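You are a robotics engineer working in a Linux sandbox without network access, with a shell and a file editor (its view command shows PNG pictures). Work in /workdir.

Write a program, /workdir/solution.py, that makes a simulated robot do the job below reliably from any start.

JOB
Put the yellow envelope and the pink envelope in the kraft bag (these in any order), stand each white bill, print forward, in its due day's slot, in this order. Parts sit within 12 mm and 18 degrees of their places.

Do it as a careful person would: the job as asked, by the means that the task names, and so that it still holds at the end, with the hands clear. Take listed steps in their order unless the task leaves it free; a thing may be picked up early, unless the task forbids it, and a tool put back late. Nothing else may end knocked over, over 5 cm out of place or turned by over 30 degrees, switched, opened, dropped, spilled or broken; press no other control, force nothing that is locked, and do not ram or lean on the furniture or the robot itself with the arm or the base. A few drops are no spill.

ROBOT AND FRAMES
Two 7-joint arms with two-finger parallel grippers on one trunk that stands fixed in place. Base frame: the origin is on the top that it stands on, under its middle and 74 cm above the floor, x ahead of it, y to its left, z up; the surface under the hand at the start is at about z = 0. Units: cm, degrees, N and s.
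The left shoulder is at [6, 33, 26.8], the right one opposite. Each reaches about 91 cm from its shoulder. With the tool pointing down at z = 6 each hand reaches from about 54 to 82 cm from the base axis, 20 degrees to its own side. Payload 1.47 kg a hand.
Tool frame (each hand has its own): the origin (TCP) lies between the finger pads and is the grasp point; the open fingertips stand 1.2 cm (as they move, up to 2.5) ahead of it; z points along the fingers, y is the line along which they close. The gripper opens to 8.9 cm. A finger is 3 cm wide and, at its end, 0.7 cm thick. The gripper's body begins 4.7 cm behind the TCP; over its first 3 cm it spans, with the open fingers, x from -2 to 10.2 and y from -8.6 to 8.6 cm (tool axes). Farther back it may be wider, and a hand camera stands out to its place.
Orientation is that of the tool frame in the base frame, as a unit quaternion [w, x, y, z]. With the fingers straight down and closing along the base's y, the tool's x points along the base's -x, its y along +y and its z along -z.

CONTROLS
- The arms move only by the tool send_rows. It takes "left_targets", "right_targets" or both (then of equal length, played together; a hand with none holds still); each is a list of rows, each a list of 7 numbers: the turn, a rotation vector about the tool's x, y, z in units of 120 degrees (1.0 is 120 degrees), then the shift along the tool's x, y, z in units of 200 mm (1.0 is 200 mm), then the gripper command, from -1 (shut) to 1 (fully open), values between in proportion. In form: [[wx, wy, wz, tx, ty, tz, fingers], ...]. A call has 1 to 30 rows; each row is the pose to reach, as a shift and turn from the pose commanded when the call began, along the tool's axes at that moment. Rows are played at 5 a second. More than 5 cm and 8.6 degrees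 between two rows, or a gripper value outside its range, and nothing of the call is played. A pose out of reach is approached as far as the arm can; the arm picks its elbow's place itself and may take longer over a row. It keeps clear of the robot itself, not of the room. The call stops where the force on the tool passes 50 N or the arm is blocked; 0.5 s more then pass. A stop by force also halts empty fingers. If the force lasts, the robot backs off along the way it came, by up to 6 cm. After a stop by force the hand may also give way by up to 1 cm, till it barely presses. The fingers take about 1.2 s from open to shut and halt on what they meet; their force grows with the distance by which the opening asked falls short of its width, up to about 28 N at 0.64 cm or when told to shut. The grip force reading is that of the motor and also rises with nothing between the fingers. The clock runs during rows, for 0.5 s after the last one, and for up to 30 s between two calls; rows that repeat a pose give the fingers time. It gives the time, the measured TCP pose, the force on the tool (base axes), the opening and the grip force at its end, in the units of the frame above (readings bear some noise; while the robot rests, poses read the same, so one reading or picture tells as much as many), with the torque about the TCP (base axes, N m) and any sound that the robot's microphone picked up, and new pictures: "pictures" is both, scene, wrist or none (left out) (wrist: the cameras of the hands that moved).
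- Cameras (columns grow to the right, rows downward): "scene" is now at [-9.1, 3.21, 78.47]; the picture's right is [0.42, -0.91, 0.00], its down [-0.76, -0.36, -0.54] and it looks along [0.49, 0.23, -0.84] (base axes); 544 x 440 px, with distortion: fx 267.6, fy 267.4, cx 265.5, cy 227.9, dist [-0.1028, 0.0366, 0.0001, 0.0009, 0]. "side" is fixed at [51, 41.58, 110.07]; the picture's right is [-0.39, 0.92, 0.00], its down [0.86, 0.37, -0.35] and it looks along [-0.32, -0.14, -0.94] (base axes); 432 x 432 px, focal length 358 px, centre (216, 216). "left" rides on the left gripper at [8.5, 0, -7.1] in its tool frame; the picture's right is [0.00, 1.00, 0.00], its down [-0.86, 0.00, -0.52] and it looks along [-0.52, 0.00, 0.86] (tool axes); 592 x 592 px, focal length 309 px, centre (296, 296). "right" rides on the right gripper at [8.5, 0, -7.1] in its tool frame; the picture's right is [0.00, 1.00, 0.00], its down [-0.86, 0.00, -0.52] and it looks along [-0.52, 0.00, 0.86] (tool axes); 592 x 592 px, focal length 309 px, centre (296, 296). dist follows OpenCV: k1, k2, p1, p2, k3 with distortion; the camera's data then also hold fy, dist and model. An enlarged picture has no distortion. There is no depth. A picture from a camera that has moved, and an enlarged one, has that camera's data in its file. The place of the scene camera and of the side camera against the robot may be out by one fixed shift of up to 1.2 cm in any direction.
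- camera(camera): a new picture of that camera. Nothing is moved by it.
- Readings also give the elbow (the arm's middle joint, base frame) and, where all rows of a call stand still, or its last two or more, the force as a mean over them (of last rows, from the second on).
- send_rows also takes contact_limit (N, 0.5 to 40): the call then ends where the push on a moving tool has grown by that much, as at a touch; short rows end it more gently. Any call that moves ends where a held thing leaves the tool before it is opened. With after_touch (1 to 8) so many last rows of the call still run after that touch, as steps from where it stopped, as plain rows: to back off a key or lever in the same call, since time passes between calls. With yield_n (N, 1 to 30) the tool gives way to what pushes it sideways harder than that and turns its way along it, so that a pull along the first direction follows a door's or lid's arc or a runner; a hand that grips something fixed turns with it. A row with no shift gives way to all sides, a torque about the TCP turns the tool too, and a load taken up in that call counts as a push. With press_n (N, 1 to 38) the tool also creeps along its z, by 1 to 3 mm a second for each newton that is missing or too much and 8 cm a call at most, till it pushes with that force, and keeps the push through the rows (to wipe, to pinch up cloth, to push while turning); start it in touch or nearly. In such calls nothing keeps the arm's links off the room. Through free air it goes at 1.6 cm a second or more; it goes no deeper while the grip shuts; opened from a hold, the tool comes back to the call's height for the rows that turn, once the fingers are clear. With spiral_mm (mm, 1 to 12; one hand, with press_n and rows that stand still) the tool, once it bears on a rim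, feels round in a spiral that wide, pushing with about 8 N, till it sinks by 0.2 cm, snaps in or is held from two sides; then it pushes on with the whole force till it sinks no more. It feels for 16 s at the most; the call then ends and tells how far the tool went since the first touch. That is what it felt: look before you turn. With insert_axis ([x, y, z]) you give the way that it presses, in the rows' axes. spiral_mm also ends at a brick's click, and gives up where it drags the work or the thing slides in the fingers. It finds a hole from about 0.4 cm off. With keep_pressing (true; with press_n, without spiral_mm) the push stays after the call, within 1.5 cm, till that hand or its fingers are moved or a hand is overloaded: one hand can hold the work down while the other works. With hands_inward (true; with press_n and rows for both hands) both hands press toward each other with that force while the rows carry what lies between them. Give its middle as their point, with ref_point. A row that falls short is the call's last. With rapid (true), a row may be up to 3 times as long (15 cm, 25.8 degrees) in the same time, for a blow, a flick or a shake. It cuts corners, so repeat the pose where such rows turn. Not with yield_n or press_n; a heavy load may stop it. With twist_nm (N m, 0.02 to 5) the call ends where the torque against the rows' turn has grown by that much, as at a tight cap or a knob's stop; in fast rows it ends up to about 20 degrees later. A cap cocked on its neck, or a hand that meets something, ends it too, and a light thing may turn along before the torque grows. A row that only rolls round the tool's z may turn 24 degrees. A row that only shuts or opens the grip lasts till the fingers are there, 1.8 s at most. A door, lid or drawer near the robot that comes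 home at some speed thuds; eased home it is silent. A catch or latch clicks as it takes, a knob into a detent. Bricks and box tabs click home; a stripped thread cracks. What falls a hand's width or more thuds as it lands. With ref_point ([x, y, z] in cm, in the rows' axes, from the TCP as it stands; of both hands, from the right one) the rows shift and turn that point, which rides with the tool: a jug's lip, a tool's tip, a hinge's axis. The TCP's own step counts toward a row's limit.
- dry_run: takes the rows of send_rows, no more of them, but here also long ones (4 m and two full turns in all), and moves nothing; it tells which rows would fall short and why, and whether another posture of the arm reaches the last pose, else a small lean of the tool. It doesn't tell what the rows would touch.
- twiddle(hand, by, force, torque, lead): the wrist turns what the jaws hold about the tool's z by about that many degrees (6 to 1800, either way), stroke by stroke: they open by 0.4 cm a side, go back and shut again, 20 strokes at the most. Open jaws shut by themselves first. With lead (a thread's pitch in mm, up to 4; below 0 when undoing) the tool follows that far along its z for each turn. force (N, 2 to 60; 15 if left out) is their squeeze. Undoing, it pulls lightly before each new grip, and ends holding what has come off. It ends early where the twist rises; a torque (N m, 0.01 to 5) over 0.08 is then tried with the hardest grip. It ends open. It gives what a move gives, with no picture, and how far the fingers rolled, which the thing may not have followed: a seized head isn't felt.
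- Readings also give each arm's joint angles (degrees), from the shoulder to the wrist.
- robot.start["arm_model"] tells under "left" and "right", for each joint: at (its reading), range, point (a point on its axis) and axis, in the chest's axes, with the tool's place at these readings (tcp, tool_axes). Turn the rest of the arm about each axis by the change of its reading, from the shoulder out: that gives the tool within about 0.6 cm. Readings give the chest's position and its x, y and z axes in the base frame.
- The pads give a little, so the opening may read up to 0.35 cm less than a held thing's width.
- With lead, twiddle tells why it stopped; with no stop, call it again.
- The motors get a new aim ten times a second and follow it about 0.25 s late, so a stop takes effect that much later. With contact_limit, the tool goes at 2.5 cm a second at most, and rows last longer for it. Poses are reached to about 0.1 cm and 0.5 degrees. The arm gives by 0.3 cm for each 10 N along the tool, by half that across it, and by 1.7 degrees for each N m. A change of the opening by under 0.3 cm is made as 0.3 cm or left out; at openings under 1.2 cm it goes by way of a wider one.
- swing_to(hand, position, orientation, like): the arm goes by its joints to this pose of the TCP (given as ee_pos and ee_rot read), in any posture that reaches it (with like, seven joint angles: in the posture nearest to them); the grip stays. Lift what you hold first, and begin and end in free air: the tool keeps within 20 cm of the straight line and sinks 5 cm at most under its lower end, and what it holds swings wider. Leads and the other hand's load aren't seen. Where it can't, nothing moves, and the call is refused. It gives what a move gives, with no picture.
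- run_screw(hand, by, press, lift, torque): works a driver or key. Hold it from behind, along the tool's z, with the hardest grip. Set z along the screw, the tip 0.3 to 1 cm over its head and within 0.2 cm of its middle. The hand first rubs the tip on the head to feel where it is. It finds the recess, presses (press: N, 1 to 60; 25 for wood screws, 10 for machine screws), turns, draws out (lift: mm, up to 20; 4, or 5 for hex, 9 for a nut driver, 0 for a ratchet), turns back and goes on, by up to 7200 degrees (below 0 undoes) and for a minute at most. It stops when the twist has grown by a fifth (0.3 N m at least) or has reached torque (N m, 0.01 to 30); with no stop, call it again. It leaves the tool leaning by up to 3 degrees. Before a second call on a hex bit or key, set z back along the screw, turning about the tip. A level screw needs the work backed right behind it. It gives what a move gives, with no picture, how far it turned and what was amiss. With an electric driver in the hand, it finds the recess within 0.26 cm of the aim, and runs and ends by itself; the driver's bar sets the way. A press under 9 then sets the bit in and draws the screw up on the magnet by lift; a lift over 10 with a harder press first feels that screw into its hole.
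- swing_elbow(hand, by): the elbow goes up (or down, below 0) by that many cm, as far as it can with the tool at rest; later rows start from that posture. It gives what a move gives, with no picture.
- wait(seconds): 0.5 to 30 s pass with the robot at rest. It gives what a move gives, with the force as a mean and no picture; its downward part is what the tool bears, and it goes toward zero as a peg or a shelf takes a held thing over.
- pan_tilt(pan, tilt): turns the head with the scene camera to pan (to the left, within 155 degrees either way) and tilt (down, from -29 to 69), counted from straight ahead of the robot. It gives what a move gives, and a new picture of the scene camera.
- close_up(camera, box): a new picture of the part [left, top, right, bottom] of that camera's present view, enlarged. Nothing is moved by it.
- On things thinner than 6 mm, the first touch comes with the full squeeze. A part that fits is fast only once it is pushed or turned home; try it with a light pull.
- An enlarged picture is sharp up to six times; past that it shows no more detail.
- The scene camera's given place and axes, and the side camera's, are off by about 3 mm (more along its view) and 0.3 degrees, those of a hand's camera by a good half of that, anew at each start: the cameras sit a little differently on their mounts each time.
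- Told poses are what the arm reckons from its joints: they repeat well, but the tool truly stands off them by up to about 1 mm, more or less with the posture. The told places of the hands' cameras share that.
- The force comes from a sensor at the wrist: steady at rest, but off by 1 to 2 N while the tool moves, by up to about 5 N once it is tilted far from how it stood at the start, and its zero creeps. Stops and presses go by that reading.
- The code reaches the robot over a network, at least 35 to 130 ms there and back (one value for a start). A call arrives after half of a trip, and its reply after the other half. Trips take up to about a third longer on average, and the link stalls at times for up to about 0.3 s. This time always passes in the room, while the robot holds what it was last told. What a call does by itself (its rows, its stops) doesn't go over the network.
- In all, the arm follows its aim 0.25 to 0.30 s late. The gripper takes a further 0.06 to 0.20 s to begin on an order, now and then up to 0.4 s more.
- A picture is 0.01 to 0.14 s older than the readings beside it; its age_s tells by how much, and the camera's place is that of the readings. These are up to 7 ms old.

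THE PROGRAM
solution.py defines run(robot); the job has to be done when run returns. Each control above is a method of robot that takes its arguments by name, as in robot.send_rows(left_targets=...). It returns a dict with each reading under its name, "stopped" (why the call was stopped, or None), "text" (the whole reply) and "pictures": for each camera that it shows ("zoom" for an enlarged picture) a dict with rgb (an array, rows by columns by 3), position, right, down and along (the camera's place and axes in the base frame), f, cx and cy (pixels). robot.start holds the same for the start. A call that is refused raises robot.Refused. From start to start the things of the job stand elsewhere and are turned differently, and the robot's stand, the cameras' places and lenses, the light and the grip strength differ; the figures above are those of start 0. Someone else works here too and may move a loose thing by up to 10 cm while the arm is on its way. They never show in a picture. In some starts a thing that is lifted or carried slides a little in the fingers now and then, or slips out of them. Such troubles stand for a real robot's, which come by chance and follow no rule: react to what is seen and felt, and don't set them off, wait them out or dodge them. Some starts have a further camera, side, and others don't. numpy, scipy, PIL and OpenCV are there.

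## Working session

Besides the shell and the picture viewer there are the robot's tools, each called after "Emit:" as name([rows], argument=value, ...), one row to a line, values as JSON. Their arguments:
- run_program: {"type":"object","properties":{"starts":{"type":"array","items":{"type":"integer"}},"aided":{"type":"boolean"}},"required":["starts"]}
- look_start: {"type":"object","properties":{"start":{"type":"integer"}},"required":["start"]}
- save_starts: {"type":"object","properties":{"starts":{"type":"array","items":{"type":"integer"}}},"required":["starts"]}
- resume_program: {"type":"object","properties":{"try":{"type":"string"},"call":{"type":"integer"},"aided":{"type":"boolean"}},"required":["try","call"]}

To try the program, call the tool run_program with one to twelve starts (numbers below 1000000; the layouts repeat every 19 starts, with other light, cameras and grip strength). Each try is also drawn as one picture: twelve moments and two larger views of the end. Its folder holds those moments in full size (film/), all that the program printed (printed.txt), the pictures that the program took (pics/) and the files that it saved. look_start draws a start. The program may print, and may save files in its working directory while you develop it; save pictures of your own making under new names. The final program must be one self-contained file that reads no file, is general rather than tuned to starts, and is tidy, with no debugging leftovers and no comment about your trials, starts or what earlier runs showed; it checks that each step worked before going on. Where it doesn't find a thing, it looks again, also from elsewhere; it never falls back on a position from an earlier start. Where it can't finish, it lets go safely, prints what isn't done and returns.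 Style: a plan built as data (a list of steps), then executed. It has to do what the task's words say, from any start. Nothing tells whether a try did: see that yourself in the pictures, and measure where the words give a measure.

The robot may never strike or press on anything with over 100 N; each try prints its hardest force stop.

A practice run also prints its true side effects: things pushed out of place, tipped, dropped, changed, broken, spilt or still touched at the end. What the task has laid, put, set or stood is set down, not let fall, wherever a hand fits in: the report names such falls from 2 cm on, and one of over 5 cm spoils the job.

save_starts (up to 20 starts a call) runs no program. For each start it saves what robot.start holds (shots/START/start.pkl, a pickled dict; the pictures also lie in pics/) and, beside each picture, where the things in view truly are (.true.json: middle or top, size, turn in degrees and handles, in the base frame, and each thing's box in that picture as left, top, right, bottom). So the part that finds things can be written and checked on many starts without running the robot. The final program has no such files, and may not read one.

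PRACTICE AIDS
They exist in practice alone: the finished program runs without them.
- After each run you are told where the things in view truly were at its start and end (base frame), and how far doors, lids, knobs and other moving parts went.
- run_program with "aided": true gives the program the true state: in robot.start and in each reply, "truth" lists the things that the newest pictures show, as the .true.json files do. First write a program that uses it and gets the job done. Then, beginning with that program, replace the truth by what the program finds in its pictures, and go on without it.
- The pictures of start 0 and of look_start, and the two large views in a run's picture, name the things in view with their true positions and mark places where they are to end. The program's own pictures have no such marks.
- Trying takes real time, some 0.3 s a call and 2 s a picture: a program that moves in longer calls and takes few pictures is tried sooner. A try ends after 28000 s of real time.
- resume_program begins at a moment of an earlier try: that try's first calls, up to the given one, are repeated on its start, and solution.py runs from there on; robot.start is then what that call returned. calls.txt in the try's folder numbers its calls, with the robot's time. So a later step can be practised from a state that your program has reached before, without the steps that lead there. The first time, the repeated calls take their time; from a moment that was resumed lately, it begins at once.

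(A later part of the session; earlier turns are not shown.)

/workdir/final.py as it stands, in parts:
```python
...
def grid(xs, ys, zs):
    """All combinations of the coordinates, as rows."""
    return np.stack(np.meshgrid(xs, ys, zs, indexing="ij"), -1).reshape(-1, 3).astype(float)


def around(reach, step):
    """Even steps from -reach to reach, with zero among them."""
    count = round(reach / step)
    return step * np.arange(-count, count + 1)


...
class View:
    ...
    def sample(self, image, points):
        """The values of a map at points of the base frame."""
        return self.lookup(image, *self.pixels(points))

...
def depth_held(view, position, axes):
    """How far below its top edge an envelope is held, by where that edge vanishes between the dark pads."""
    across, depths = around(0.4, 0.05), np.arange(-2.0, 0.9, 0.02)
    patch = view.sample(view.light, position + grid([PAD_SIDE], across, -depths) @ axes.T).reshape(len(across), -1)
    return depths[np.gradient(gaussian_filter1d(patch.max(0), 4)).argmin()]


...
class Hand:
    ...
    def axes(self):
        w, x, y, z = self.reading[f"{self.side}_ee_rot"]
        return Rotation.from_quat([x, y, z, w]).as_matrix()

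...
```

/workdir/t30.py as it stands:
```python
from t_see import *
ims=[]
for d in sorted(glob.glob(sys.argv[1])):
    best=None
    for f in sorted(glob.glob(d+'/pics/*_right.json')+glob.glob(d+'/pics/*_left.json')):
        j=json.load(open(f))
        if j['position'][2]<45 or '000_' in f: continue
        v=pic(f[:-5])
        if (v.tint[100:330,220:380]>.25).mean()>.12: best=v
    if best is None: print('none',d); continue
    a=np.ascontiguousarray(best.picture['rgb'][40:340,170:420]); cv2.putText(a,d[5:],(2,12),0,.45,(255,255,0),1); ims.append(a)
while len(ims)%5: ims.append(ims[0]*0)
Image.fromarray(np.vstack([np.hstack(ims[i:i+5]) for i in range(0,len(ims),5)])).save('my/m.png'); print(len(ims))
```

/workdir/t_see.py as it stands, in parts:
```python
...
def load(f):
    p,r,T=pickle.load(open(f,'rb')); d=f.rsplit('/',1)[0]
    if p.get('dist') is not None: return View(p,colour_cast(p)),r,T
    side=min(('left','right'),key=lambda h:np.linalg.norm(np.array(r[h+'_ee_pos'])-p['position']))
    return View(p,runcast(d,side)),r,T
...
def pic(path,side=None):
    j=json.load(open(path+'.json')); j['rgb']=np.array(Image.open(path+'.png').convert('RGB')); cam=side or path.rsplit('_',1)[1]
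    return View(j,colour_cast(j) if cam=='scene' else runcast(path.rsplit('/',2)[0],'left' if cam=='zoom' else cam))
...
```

View /workdir/my/bags031.png

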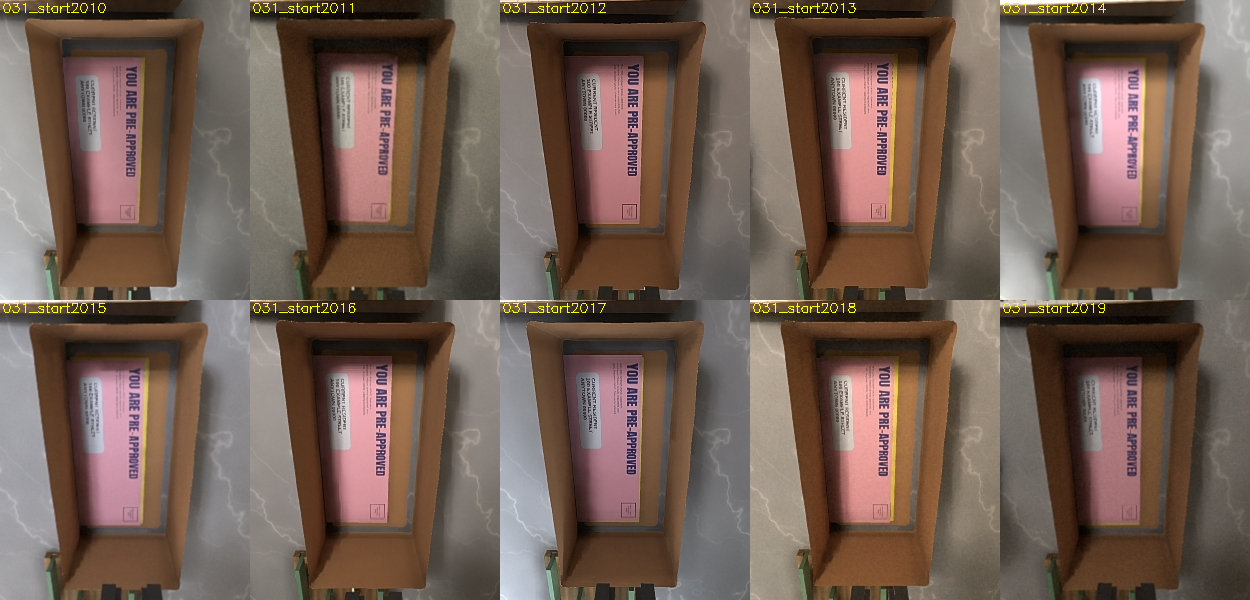

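View /workdir/my/ends031.png

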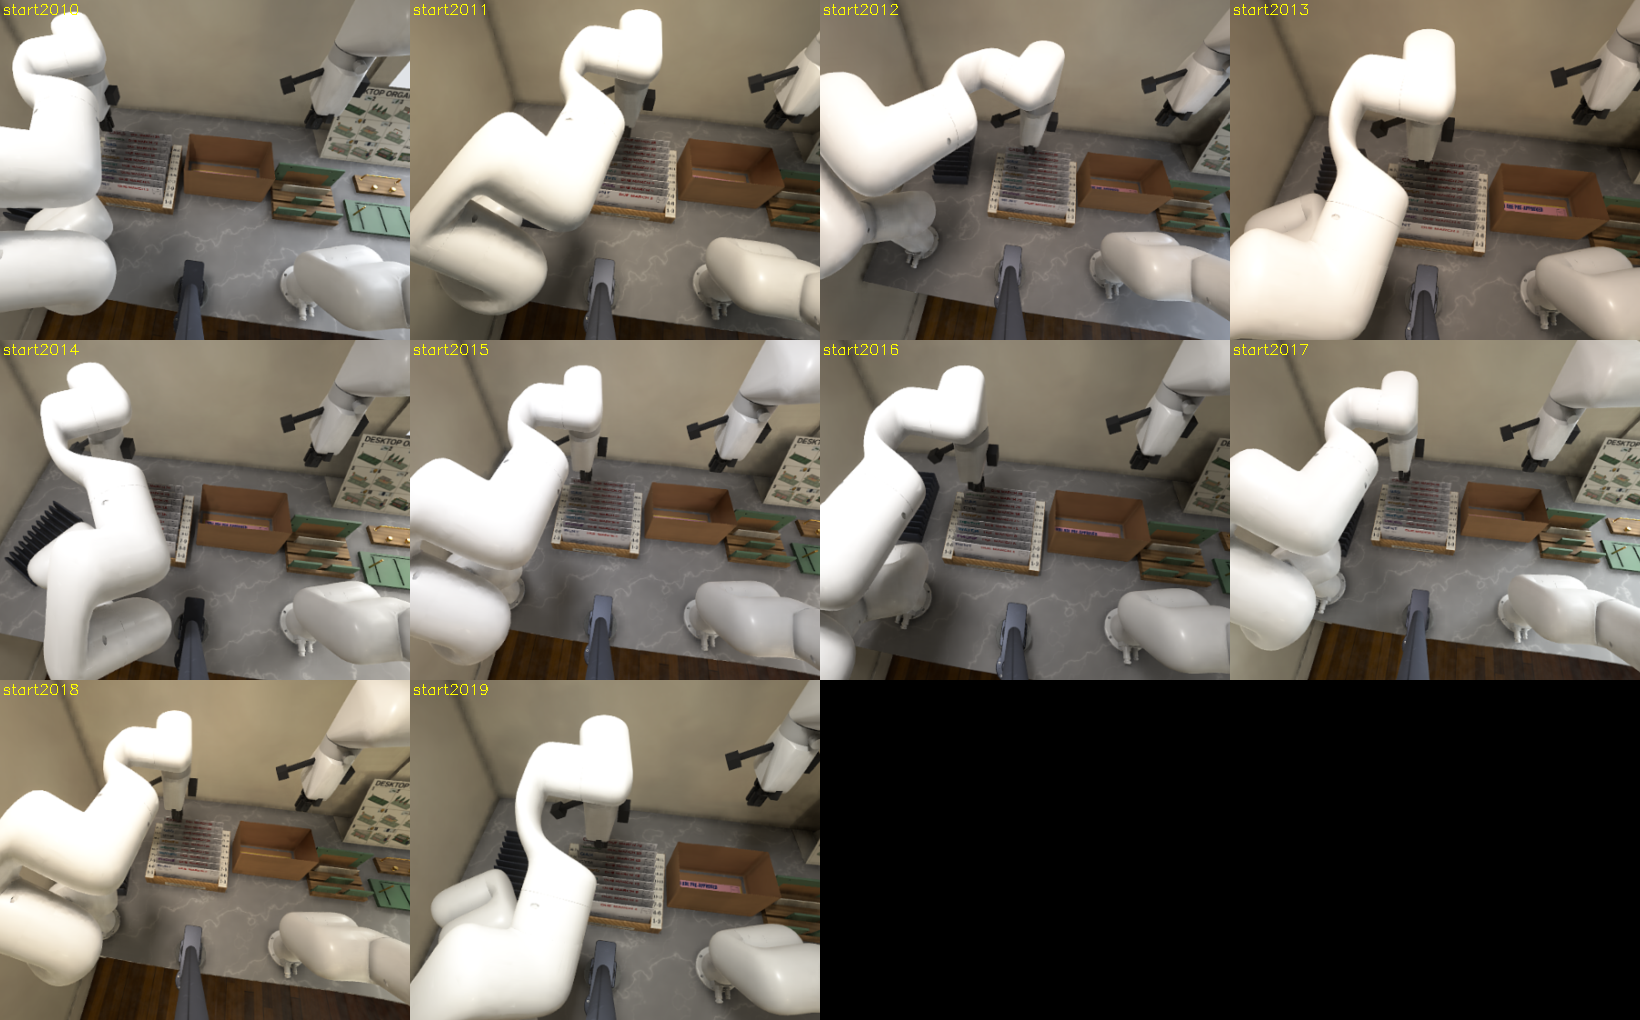

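Emit:
run_program(starts=[2020,2021,2022,2023,2024,2025,2026,2027,2028,2029])

```text
start 2020: the program ran to its end; ended at 382 s after 240 calls; force stops 0; side effects: none; picture: runs/032_start2020/film.png
truly, at the start (base frame, cm): yellow envelope middle [26.1, 27.9, 6.4], turned -70.0 degrees; kraft bag middle [32.8, -37.5, 6.4]; pink envelope middle [28.3, 28.3, 6.8], turned -70.0 degrees; rent bill middle [36.4, 31.8, 8.4], turned -70.0 degrees; phone bill middle [42.6, 33.9, 9.6], turned -70.0 degrees; water bill middle [32.4, 29.9, 7.6], turned -70.0 degrees; dentist bill middle [46.7, 35.5, 10.4], turned -70.0 degrees; power bill middle [40.6, 33.1, 9.2], turned -70.0 degrees; gym bill middle [44.9, 34.1, 10.0], turned -70.0 degrees; gas bill middle [30.1, 29.7, 7.2], turned -70.0 degrees; insurance bill middle [38.7, 31.9, 8.8], turned -70.0 degrees; cable bill middle [34.4, 30.7, 8.0], turned -70.0 degrees; letter holder middle [35.9, 31.3, 4.9], turned -70.0 degrees; bill organizer middle [25.8, -5.0, 5.0], turned -90.0 degrees
truly, at the end (base frame, cm): yellow envelope middle [28.9, -37.3, 0.1], turned -90.0 degrees; kraft bag middle [30.8, -37.3, 6.4]; pink envelope middle [28.6, -37.6, 0.3], turned -90.0 degrees; rent bill middle [16.9, -5.2, 6.4], turned -90.0 degrees; phone bill middle [19.3, -5.2, 6.9], turned -90.0 degrees; water bill middle [21.7, -5.2, 7.4], turned -90.0 degrees; dentist bill middle [24.0, -5.0, 7.9], turned -90.0 degrees; power bill middle [26.5, -5.1, 8.4], turned -90.0 degrees; gym bill middle [28.8, -5.0, 8.9], turned -90.0 degrees; gas bill middle [31.2, -5.1, 9.4], turned -90.0 degrees; insurance bill middle [33.6, -5.1, 9.9], turned -90.0 degrees; cable bill middle [36.0, -5.2, 10.4],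 turned -90.0 degrees; bill organizer middle [25.8, -5.0, 5.0], turned -90.0 degrees; letter holder middle [35.9, 31.3, 4.9], turned -71.0 degrees
The mail is sorted.

start 2021: the program ran to its end; ended at 368 s after 239 calls; force stops 0; side effects: none; picture: runs/032_start2021/film.png
truly, at the start (base frame, cm): yellow envelope middle [36.9, 34.9, 6.4], turned -86.0 degrees; kraft bag middle [42.8, -27.5, 6.4]; pink envelope middle [39.1, 34.8, 6.8], turned -86.0 degrees; rent bill middle [47.8, 36.0, 8.4], turned -86.0 degrees; phone bill middle [54.4, 36.3, 9.6], turned -86.0 degrees; water bill middle [43.5, 35.2, 7.6], turned -86.0 degrees; dentist bill middle [58.8, 36.8, 10.4], turned -86.0 degrees; power bill middle [52.2, 36.2, 9.2], turned -86.0 degrees; gym bill middle [56.6, 36.0, 10.0], turned -86.0 degrees; gas bill middle [41.2, 35.6, 7.2], turned -86.0 degrees; insurance bill middle [50.1, 35.5, 8.8], turned -86.0 degrees; cable bill middle [45.7, 35.5, 8.0], turned -86.0 degrees; bill organizer middle [35.8, 5.0, 5.0], turned -90.0 degrees; letter holder middle [47.2, 35.7, 4.9], turned -86.0 degrees
truly, at the end (base frame, cm): yellow envelope middle [38.8, -27.1, 0.1], turned -89.0 degrees; kraft bag middle [40.8, -27.6, 6.4]; pink envelope middle [38.6, -27.1, 0.3], turned -90.0 degrees; rent bill middle [26.9, 5.0, 6.4], turned -90.0 degrees; phone bill middle [29.2, 4.9, 6.9], turned -90.0 degrees; water bill middle [31.6, 5.0, 7.4], turned -90.0 degrees; dentist bill middle [34.0, 4.9, 7.9], turned -90.0 degrees; power bill middle [36.4, 4.8, 8.4], turned -90.0 degrees; gym bill middle [38.8, 5.1, 8.9], turned -90.0 degrees; gas bill middle [41.2, 4.9, 9.4], turned -90.0 degrees; insurance bill middle [43.6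, 5.0, 9.9], turned -90.0 degrees; cable bill middle [46.0, 5.1, 10.4], turned -90.0 degrees; bill organizer middle [35.8, 5.0, 5.0], turned -90.0 degrees; letter holder middle [47.3, 35.7, 4.9], turned -86.0 degrees; short upright middle [28.9, -50.2, 3.6], turned -90.0 degrees
The mail is sorted.

start 2022: the program ran to its end; ended at 378 s after 240 calls; force stops 0; side effects: none; picture: runs/032_start2022/film.png
truly, at the start (base frame, cm): yellow envelope middle [17.5, 33.0, 6.4], turned -82.0 degrees; kraft bag middle [32.8, -32.5, 6.4]; pink envelope middle [19.7, 33.1, 6.8], turned -82.0 degrees; rent bill middle [28.4, 35.0, 8.4], turned -82.0 degrees; phone bill middle [34.9, 35.8, 9.6], turned -82.0 degrees; water bill middle [24.1, 33.8, 7.6], turned -82.0 degrees; dentist bill middle [39.2, 36.6, 10.4], turned -82.0 degrees; power bill middle [32.7, 35.4, 9.2], turned -82.0 degrees; gym bill middle [37.2, 35.6, 10.0], turned -82.0 degrees; gas bill middle [21.8, 34.1, 7.2], turned -82.0 degrees; insurance bill middle [30.6, 34.6, 8.8], turned -82.0 degrees; cable bill middle [26.2, 34.2, 8.0], turned -82.0 degrees; letter holder middle [27.8, 34.5, 4.9], turned -82.0 degrees; bill organizer middle [25.8, 0.0, 5.0], turned -90.0 degrees
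truly, at the end (base frame, cm): yellow envelope middle [28.9, -32.2, 0.1], turned -90.0 degrees; kraft bag middle [30.9, -32.4, 6.4]; pink envelope middle [28.6, -32.2, 0.3], turned -90.0 degrees; rent bill middle [16.9, 0.0, 6.4], turned -90.0 degrees; phone bill middle [19.3, -0.1, 6.9], turned -90.0 degrees; water bill middle [21.6, -0.1, 7.4], turned -90.0 degrees; dentist bill middle [24.0, 0.0, 7.9], turned -90.0 degrees; power bill middle [26.4, -0.1, 8.4], turned -90.0 degrees; gym bill middle [28.8, 0.0, 8.9], turned -90.0 degrees; gas bill middle [31.3, 0.0, 9.4], turned -90.0 degrees; insurance bill middle [33.6, 0.0, 9.9], turned -90.0 degrees; cable bill middle [36.1, 0.0, 10.4], turned -90.0 degrees; bill organizer middle [25.8, 0.0, 5.0], turned -90.0 degrees; letter holder middle [28.0, 34.6, 4.9], turned -82.0 degrees
The mail is sorted.

start 2023: the program ran to its end; ended at 359 s after 238 calls; force stops 0; side effects: none; picture: runs/032_start2023/film.png
truly, at the start (base frame, cm): yellow envelope middle [20.7, 33.7, 6.4], turned -83.0 degrees; kraft bag middle [37.8, -32.5, 6.4]; pink envelope middle [22.9, 33.7, 6.8], turned -83.0 degrees; rent bill middle [31.6, 35.4, 8.4], turned -83.0 degrees; phone bill middle [38.1, 36.0, 9.6], turned -83.0 degrees; water bill middle [27.3, 34.3, 7.6], turned -83.0 degrees; dentist bill middle [42.5, 36.6, 10.4], turned -83.0 degrees; power bill middle [36.0, 35.7, 9.2], turned -83.0 degrees; gym bill middle [40.4, 35.7, 10.0], turned -83.0 degrees; gas bill middle [25.0, 34.6, 7.2], turned -83.0 degrees; insurance bill middle [33.8, 34.9, 8.8], turned -83.0 degrees; cable bill middle [29.4, 34.7, 8.0], turned -83.0 degrees; letter holder middle [30.9, 35.0, 4.9], turned -83.0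 degrees; bill organizer middle [30.8, 0.0, 5.0], turned -90.0 degrees
truly, at the end (base frame, cm): yellow envelope middle [33.8, -32.3, 0.1], turned -89.0 degrees; kraft bag middle [35.9, -32.5, 6.4]; pink envelope middle [33.7, -32.3, 0.3], turned -89.0 degrees; rent bill middle [21.9, 0.0, 6.4], turned -90.0 degrees; phone bill middle [24.2, 0.0, 6.9], turned -90.0 degrees; water bill middle [26.6, 0.0, 7.4], turned -90.0 degrees; dentist bill middle [29.1, 0.0, 7.9], turned -90.0 degrees; power bill middle [31.5, 0.0, 8.4], turned -90.0 degrees; gym bill middle [33.8, 0.0, 8.9], turned -90.0 degrees; gas bill middle [36.3, 0.1, 9.4], turned -90.0 degrees; insurance bill middle [38.6, 0.0, 9.9], turned -90.0 degrees; cable bill middle [41.1, 0.0, 10.4], turned -90.0 degrees; bill organizer middle [30.8, 0.0, 5.0], turned -90.0 degrees; letter holder middle [31.0, 35.0, 4.9], turned -83.0 degrees
The mail is sorted.

start 2024: the program ran to its end; ended at 355 s after 240 calls; force stops 0; side effects: none; picture: runs/032_start2024/film.png
truly, at the start (base frame, cm): yellow envelope middle [21.2, 32.4, 6.4], turned -104.0 degrees; kraft bag middle [42.8, -37.5, 6.4]; pink envelope middle [23.2, 31.6, 6.8], turned -104.0 degrees; rent bill middle [31.9, 30.0, 8.4], turned -104.0 degrees; phone bill middle [38.3, 28.2, 9.6], turned -104.0 degrees; water bill middle [27.5, 30.6, 7.6], turned -104.0 degrees; dentist bill middle [42.6, 27.3, 10.4], turned -104.0 degrees; power bill middle [36.1, 28.7, 9.2], turned -104.0 degrees; gym bill middle [40.3, 27.2, 10.0], turned -104.0 degrees; gas bill middle [25.5, 31.7, 7.2], turned -104.0 degrees; insurance bill middle [33.9, 28.8, 8.8], turned -104.0 degrees; cable bill middle [29.7, 30.2,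 8.0], turned -104.0 degrees; bill organizer middle [35.8, -5.0, 5.0], turned -90.0 degrees; letter holder middle [31.2, 29.9, 4.9], turned -104.0 degrees
truly, at the end (base frame, cm): yellow envelope middle [38.6, -37.3, 0.1], turned -89.0 degrees; kraft bag middle [40.7, -37.5, 6.4]; pink envelope middle [38.5, -37.4, 0.3], turned -90.0 degrees; rent bill middle [26.9, -4.9, 6.4], turned -90.0 degrees; phone bill middle [29.3, -5.2, 6.9], turned -90.0 degrees; water bill middle [31.6, -5.1, 7.4], turned -90.0 degrees; dentist bill middle [34.0, -4.9, 7.9], turned -90.0 degrees; power bill middle [36.5, -5.1, 8.4], turned -90.0 degrees; gym bill middle [38.9, -5.0, 8.9], turned -90.0 degrees; gas bill middle [41.3, -4.9, 9.4], turned -90.0 degrees; insurance bill middle [43.6, -4.9, 9.9], turned -90.0 degrees; cable bill middle [46.0, -5.0, 10.4], turned -90.0 degrees; bill organizer middle [35.8, -5.0, 5.0], turned -90.0 degrees; letter holder middle [31.4, 29.8, 4.9], turned -105.0 degrees; short upright middle [28.9, -60.2, 3.6], turned -90.0 degrees
The mail is sorted.

start 2025: the program ran to its end; ended at 318 s after 203 calls; force stops 0; side effects: none; picture: runs/032_start2025/film.png
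truly, at the start (base frame, cm): yellow envelope middle [15.5, 59.6, 6.4], turned -96.0 degrees; kraft bag middle [42.8, -7.5, 6.4]; pink envelope middle [17.7, 59.1, 6.8], turned -96.0 degrees; rent bill middle [26.5, 58.8, 8.4], turned -96.0 degrees; phone bill middle [33.0, 58.0, 9.6], turned -96.0 degrees; water bill middle [22.1, 58.8, 7.6], turned -96.0 degrees; dentist bill middle [37.4, 57.7, 10.4], turned -96.0 degrees; power bill middle [30.8, 58.2, 9.2], turned -96.0 degrees; gym bill middle [35.2, 57.3, 10.0], turned -96.0 degrees; gas bill middle [19.9, 59.6, 7.2], turned -96.0 degrees; insurance bill middle [28.6, 57.9, 8.8], turned -96.0 degrees; cable bill middle [24.3, 58.7, 8.0], turned -96.0 degrees; letter holder middle [25.8, 58.6, 4.9], turned -96.0 degrees; bill organizer middle [35.8, 25.0, 5.0], turned -90.0 degrees
truly, at the end (base frame, cm): yellow envelope middle [38.7, -7.6, 0.1], turned -90.0 degrees; kraft bag middle [40.8, -7.6, 6.4]; pink envelope middle [38.6, -7.5, 0.3], turned -90.0 degrees; rent bill middle [26.8, 25.0, 6.4], turned -90.0 degrees; phone bill middle [29.2, 24.9, 6.9], turned -90.0 degrees; water bill middle [31.6, 24.9, 7.4], turned -90.0 degrees; dentist bill middle [34.0, 25.0, 7.9], turned -90.0 degrees; power bill middle [36.5, 25.1, 8.4], turned -90.0 degrees; gym bill middle [38.9, 25.0, 8.9], turned -90.0 degrees; gas bill middle [41.2, 25.0, 9.4], turned -90.0 degrees; insurance bill middle [43.5, 25.1, 9.9], turned -90.0 degrees; cable bill middle [46.1, 25.0, 10.4], turned -90.0 degrees; bill organizer middle [35.8, 25.0, 5.0], turned -90.0 degrees; top panel middle [42.7, -36.5, 6.6], turned -90.0 degrees; short upright middle [28.9, -30.2, 3.6], turned -90.0 degrees; back panel middle [38.1, -36.5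, 3.6], turned -90.0 degrees
The mail is sorted.

start 2026: the program ran to its end; ended at 382 s after 239 calls; force stops 0; side effects: none; picture: runs/032_start2026/film.png
truly, at the start (base frame, cm): yellow envelope middle [16.2, 48.7, 6.4], turned -92.0 degrees; kraft bag middle [42.8, -17.5, 6.4]; pink envelope middle [18.4, 48.3, 6.8], turned -92.0 degrees; rent bill middle [27.2, 48.7, 8.4], turned -92.0 degrees; phone bill middle [33.8, 48.3, 9.6], turned -92.0 degrees; water bill middle [22.8, 48.3, 7.6], turned -92.0 degrees; dentist bill middle [38.2, 48.3, 10.4], turned -92.0 degrees; power bill middle [31.6, 48.4, 9.2], turned -92.0 degrees; gym bill middle [36.0, 47.7, 10.0], turned -92.0 degrees; gas bill middle [20.6, 48.9, 7.2], turned -92.0 degrees; insurance bill middle [29.4, 47.9, 8.8], turned -92.0 degrees; cable bill middle [25.0, 48.3, 8.0], turned -92.0 degrees
truly, at the end (base frame, cm): yellow envelope middle [38.8, -17.6, 0.1], turned -89.0 degrees; kraft bag middle [40.9, -17.6, 6.4]; pink envelope middle [38.7, -17.4, 0.3], turned -89.0 degrees; rent bill middle [26.9, 15.0, 6.4], turned -90.0 degrees; phone bill middle [29.3, 15.0, 6.9], turned -90.0 degrees; water bill middle [31.7, 15.0, 7.4], turned -90.0 degrees; dentist bill middle [34.0, 15.0, 7.9], turned -90.0 degrees; power bill middle [36.4, 14.9, 8.4], turned -90.0 degrees; gym bill middle [38.8, 15.0, 8.9], turned -90.0 degrees; gas bill middle [41.3, 15.0, 9.4], turned -90.0 degrees; insurance bill middle [43.7, 15.0, 9.9], turned -90.0 degrees; cable bill middle [46.0, 14.9, 10.4], turned -90.0 degrees; bill organizer middle [35.8, 15.0, 5.0], turned -90.0 degrees; short upright middle [28.9, -40.2, 3.6], turned -90.0 degrees; top panel middle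 [42.7, -46.5, 6.6], turned -90.0 degrees; letter holder middle [26.6, 48.4, 4.9], turned -92.0 degrees
The mail is sorted.

start 2027: the program ran to its end; ended at 357 s after 239 calls; force stops 0; side effects: none; picture: runs/032_start2027/film.png
truly, at the start (base frame, cm): yellow envelope middle [32.7, 31.7, 6.4], turned -98.0 degrees; kraft bag middle [37.8, -37.5, 6.4]; pink envelope middle [34.9, 31.1, 6.8], turned -98.0 degrees; rent bill middle [43.7, 30.5, 8.4], turned -98.0 degrees; phone bill middle [50.2, 29.4, 9.6], turned -98.0 degrees; water bill middle [39.3, 30.6, 7.6], turned -98.0 degrees; dentist bill middle [54.6, 29.0, 10.4], turned -98.0 degrees; power bill middle [48.0, 29.7, 9.2], turned -98.0 degrees; gym bill middle [52.3, 28.6, 10.0], turned -98.0 degrees; gas bill middle [37.2, 31.5, 7.2], turned -98.0 degrees; insurance bill middle [45.8, 29.5, 8.8], turned -98.0 degrees; cable bill middle [41.4, 30.4, 8.0], turned -98.0 degrees; bill organizer middle [30.8, -5.0, 5.0], turned -90.0 degrees
truly, at the end (base frame, cm): yellow envelope middle [34.3, -37.6, 0.1], turned -89.0 degrees; kraft bag middle [35.9, -37.0, 6.4]; pink envelope middle [33.7, -37.0, 0.3], turned -90.0 degrees; rent bill middle [21.8, -5.1, 6.4], turned -90.0 degrees; phone bill middle [24.2, -5.1, 6.9], turned -90.0 degrees; water bill middle [26.7, -5.0, 7.4], turned -90.0 degrees; dentist bill middle [29.1, -5.0, 7.9], turned -90.0 degrees; power bill middle [31.5, -5.0, 8.4], turned -90.0 degrees; gym bill middle [33.8, -5.0, 8.9], turned -90.0 degrees; gas bill middle [36.2, -5.1, 9.4], turned -90.0 degrees; insurance bill middle [38.6, -4.9, 9.9], turned -90.0 degrees; cable bill middle [40.9, -5.1, 10.4], turned -90.0 degrees; bill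 organizer middle [30.8, -5.0, 5.0], turned -90.0 degrees; letter holder middle [43.1, 30.3, 4.9], turned -98.0 degrees
The mail is sorted.

start 2028: the program ran to its end; ended at 364 s after 239 calls; force stops 0; side effects: none; picture: runs/032_start2028/film.png
truly, at the start (base frame, cm): yellow envelope middle [36.9, 39.1, 6.4], turned -83.0 degrees; kraft bag middle [42.8, -27.5, 6.4]; pink envelope middle [39.2, 39.1, 6.8], turned -83.0 degrees; rent bill middle [47.8, 40.8, 8.4], turned -83.0 degrees; phone bill middle [54.4, 41.5, 9.6], turned -83.0 degrees; water bill middle [43.5, 39.7, 7.6], turned -83.0 degrees; dentist bill middle [58.7, 42.2, 10.4], turned -83.0 degrees; power bill middle [52.2, 41.2, 9.2], turned -83.0 degrees; gym bill middle [56.6, 41.2, 10.0], turned -83.0 degrees; gas bill middle [41.3, 40.0, 7.2], turned -83.0 degrees; insurance bill middle [50.1, 40.4, 8.8], turned -83.0 degrees; cable bill middle [45.7, 40.1, 8.0], turned -83.0 degrees; bill organizer middle [35.8, 5.0, 5.0], turned -90.0 degrees; letter holder middle [47.2, 40.4, 4.9], turned -83.0 degrees
truly, at the end (base frame, cm): yellow envelope middle [38.8, -27.7, 0.1], turned -88.0 degrees; kraft bag middle [40.8, -27.5, 6.4]; pink envelope middle [38.5, -27.4, 0.3], turned -89.0 degrees; rent bill middle [26.8, 5.1, 6.4], turned -90.0 degrees; phone bill middle [29.2, 5.0, 6.9], turned -90.0 degrees; water bill middle [31.6, 5.0, 7.4], turned -90.0 degrees; dentist bill middle [34.0, 5.0, 7.9], turned -90.0 degrees; power bill middle [36.4, 5.1, 8.4], turned -90.0 degrees; gym bill middle [38.8, 5.0, 8.9], turned -90.0 degrees; gas bill middle [41.2, 5.0, 9.4], turned -90.0 degrees; insurance bill middle [43.5, 5.0, 9.9], turned -90.0 degrees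; cable bill middle [45.9, 4.9, 10.4], turned -90.0 degrees; bill organizer middle [35.8, 5.0, 5.0], turned -90.0 degrees; letter holder middle [47.4, 40.4, 4.9], turned -83.0 degrees; short upright middle [28.9, -50.2, 3.6], turned -90.0 degrees
The mail is sorted.

start 2029: the program ran to its end; ended at 319 s after 201 calls; force stops 0; side effects: none; picture: runs/032_start2029/film.png
truly, at the start (base frame, cm): yellow envelope middle [15.1, 59.6, 6.4], turned -94.0 degrees; kraft bag middle [42.8, -7.5, 6.4]; pink envelope middle [17.3, 59.1, 6.8], turned -94.0 degrees; rent bill middle [26.1, 59.2, 8.4], turned -94.0 degrees; phone bill middle [32.7, 58.5, 9.6], turned -94.0 degrees; water bill middle [21.7, 58.9, 7.6], turned -94.0 degrees; dentist bill middle [37.1, 58.4, 10.4], turned -94.0 degrees; power bill middle [30.5, 58.7, 9.2], turned -94.0 degrees; gym bill middle [34.8, 57.9, 10.0], turned -94.0 degrees; gas bill middle [19.5, 59.7, 7.2], turned -94.0 degrees; insurance bill middle [28.3, 58.3, 8.8], turned -94.0 degrees; cable bill middle [23.9, 58.9, 8.0], turned -94.0 degrees; letter holder middle [25.4, 58.9, 4.9], turned -94.0 degrees
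truly, at the end (base frame, cm): yellow envelope middle [39.1, -7.5, 0.1], turned -90.0 degrees; kraft bag middle [40.8, -7.8, 6.4]; pink envelope middle [38.6, -7.5, 0.3], turned -90.0 degrees; rent bill middle [26.9, 25.0, 6.4], turned -90.0 degrees; phone bill middle [29.3, 24.9, 6.9], turned -90.0 degrees; water bill middle [31.7, 25.0, 7.4], turned -90.0 degrees; dentist bill middle [34.1, 25.0, 7.9], turned -90.0 degrees; power bill middle [36.5, 25.0, 8.4], turned -90.0 degrees; gym bill middle [38.9, 25.1, 8.9], turned -90.0 degrees; gas bill middle [41.3, 24.8, 9.4], turned -90.0 degrees; insurance bill middle [43.7, 25.0, 9.9], turned -90.0 degrees; cable bill middle [46.1, 24.8, 10.4], turned -90.0 degrees; bill organizer middle [35.8, 25.0, 5.0], turned -90.0 degrees; top panel middle [42.7, -36.5, 6.6], turned -90.0 degrees; short upright middle [28.9, -30.2, 3.6], turned -90.0 degrees; back panel middle [38.1, -36.5, 3.6], turned -90.0 degrees
The mail is sorted.
```

```bash
cd /workdir && python3 t30.py 'runs/032_*' && python3 - <<'EOF'
import glob,numpy as np,cv2
from PIL import Image
ims=[]
for d in sorted(glob.glob('/workdir/runs/032_*')):
    a=np.array(Image.open(sorted(glob.glob(d+'/film/*.png'))[-1]).convert('RGB'))[40:380,130:540].copy(); cv2.putText(a,d[-9:],(2,14),0,.5,(255,255,0),1); ims.append(a)
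ims+= [ims[0]*0]*2
E=np.vstack([np.hstack(ims[i:i+4]) for i in (0,4,8)]); B=np.array(Image.open('/workdir/my/m.png')); B=np.pad(B,((0,0),(0,E.shape[1]-B.shape[1]),(0,0)))
Image.fromarray(np.vstack([B,E])).save('/workdir/my/ends032.png')
EOF
md5sum solution.py final.py runs/03[12]_*/solution.py | cut -c1-32 | sort | uniq -c; cat runs/03[12]_*/printed.txt | sort | uniq -c; sed -n 20,40p runs/032_start2020/calls.txt | cut -c1-200; grep -n "open(\|truth\|pickle\|TODO\|start [0-9]\|trial" solution.py
```

```text
10
     22 1fca47851771fa879ca5f82031ec6848
     20 The mail is sorted.
20 24.2 s send_rows
21 25.3 s send_rows
22 27.4 s send_rows
23 30.5 s send_rows
24 30.6 s camera
25 32.0 s send_rows
26 34.5 s send_rows
27 38.5 s send_rows
28 39.9 s send_rows
29 42.0 s send_rows
30 43.0 s send_rows
31 43.2 s camera
32 45.7 s send_rows
33 48.5 s send_rows
34 48.6 s camera
35 50.1 s send_rows
36 50.2 s camera
37 51.9 s send_rows
38 52.0 s camera
39 55.4 s send_rows
40 56.6 s send_rows
```

View /workdir/my/ends032.png

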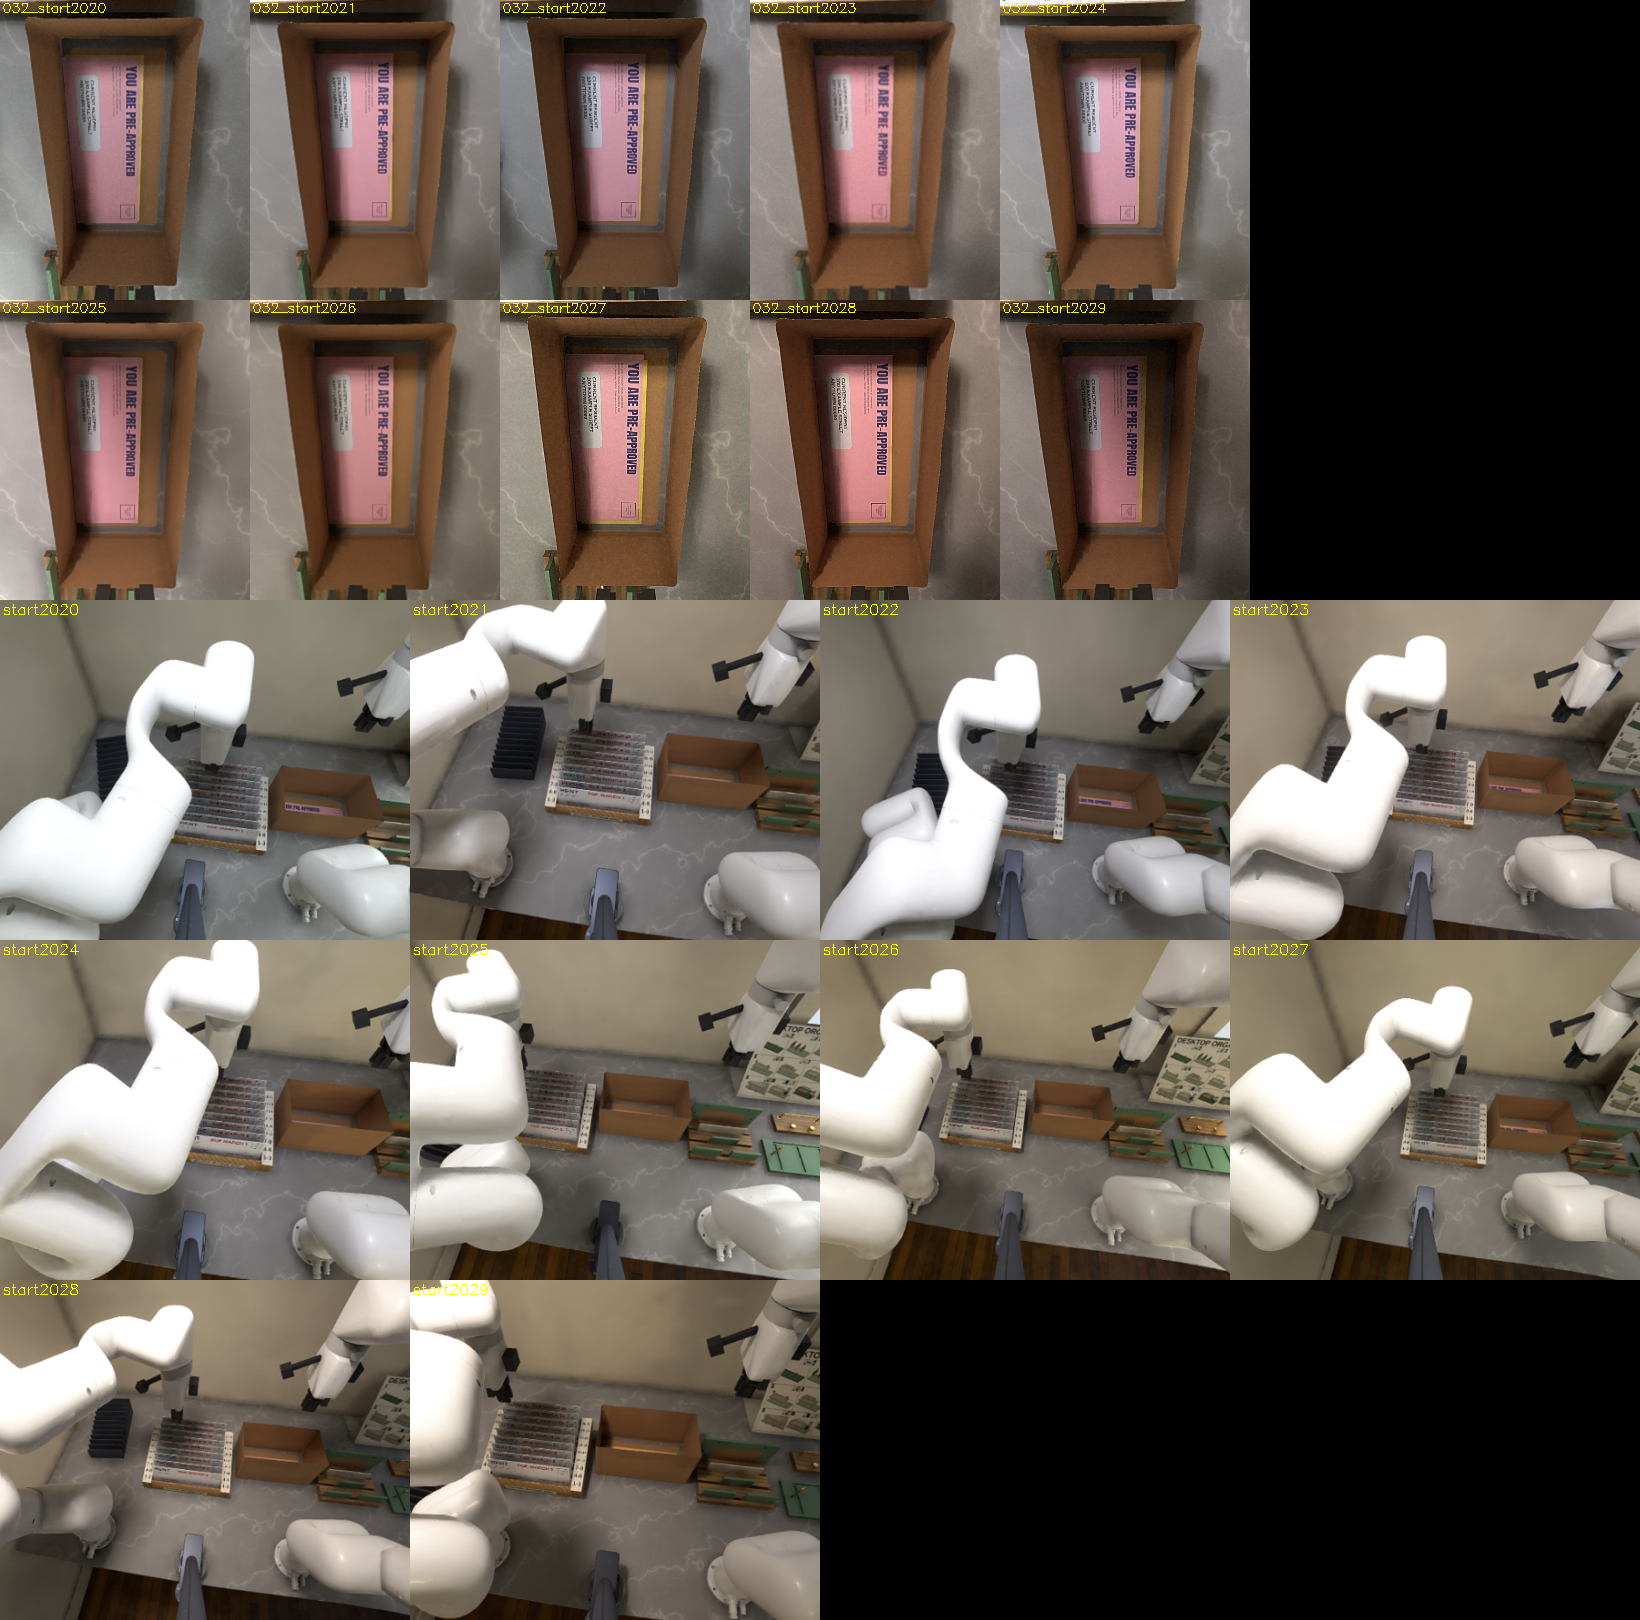

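```bash
cd /workdir && cat > t31.py <<'EOF'
from t_see import *
C=np.array([[0,1,0],[-0.8572,0,-0.515],[-0.515,0,0.8572]])
for d in sorted(glob.glob('runs/03[12]_*')):
    out={'left':[],'right':[]}
    for f in sorted(glob.glob(d+'/pics/*_left.json')+glob.glob(d+'/pics/*_right.json')):
        if '/000_' in f: continue
        j=json.load(open(f))
        if j['position'][2]<35: continue
        v=pic(f[:-5]); A=v.axes.T@C; p=v.position-A@[8.5,0,-7.1]
        if abs(A[2,2])<.998: continue
        line=v.sample(v.light,p+grid(np.linspace(2,5,12),around(.9,.05),[0])@A.T).reshape(12,-1)
        dark=v.sample(v.light,p+grid([1.2],around(.3,.05),[1.8])@A.T)
        near=v.sample(v.light,p+grid([1.35],around(.9,.05),[2.1])@A.T)
        if near.max()-np.median(near)>1.0 and (near>np.median(near)+.7).sum()<=6: out[f[:-5].rsplit('_',1)[1]].append(depth_held(v,p,A))
    print(d[-9:],*[np.round(np.array(o)-np.median(o),1) for o in out.values() if o])
EOF
python3 t31.py
```

```text
start2010 [ 0. -0.  0. -0.]
start2011 [0.] [0.]
start2012 [-0.1  0.   0.  -0.   0.  -0.   0.   0.   0. ] [ 0.   1.2 -0. ]
start2013 [-0.4 -0.   0.  -0.   0.   0.   0.   0.   0. ] [-0.7  0.7]
start2014 [-1.1 -0.6  0.   0.   0.1  0.   0. ]
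start2015 [-0.1  0.1] [ 0. -0.]
start2016 [-0.1  0.  -0.  -0.   0.   0. ] [-0.7  0.7]
start2017 [-2.1  0.   0.  -0.1  0.   0.   0.   0.1  0.  -0.5 -0.2] [-0.   1.   0.  -0.6]
start2018 [0.] [-0.  0.]
start2019 [-1.3 -0.   0.   0.   0.   0. ] [0.]
start2020 [ 0.  0. -0. -0.] [-0.2  0.2]
start2021 [ 0.   0.1  0.   0.  -0.4] [-0.  0.]
start2022 [ 0.1 -0.1] [-0.  0.]
start2023 [0.] [ 0.6 -0.6]
start2024 [-0.9 -0.1  0.   0.   0.1  0.  -0.1] [-0.  0.]
start2025 [ 0.  -0.3  0.   0.   0. ]
start2026 [-0.  0.] [0.]
start2027 [ 0.3 -0.1 -0.3  0.3  0. ] [-0.  0.]
start2028 [-0.9 -0.7  0.7  0.7  0.7 -1.1] [0.]
start2029 [ 0.1  0.   0.1 -0.7 -0.5]
```

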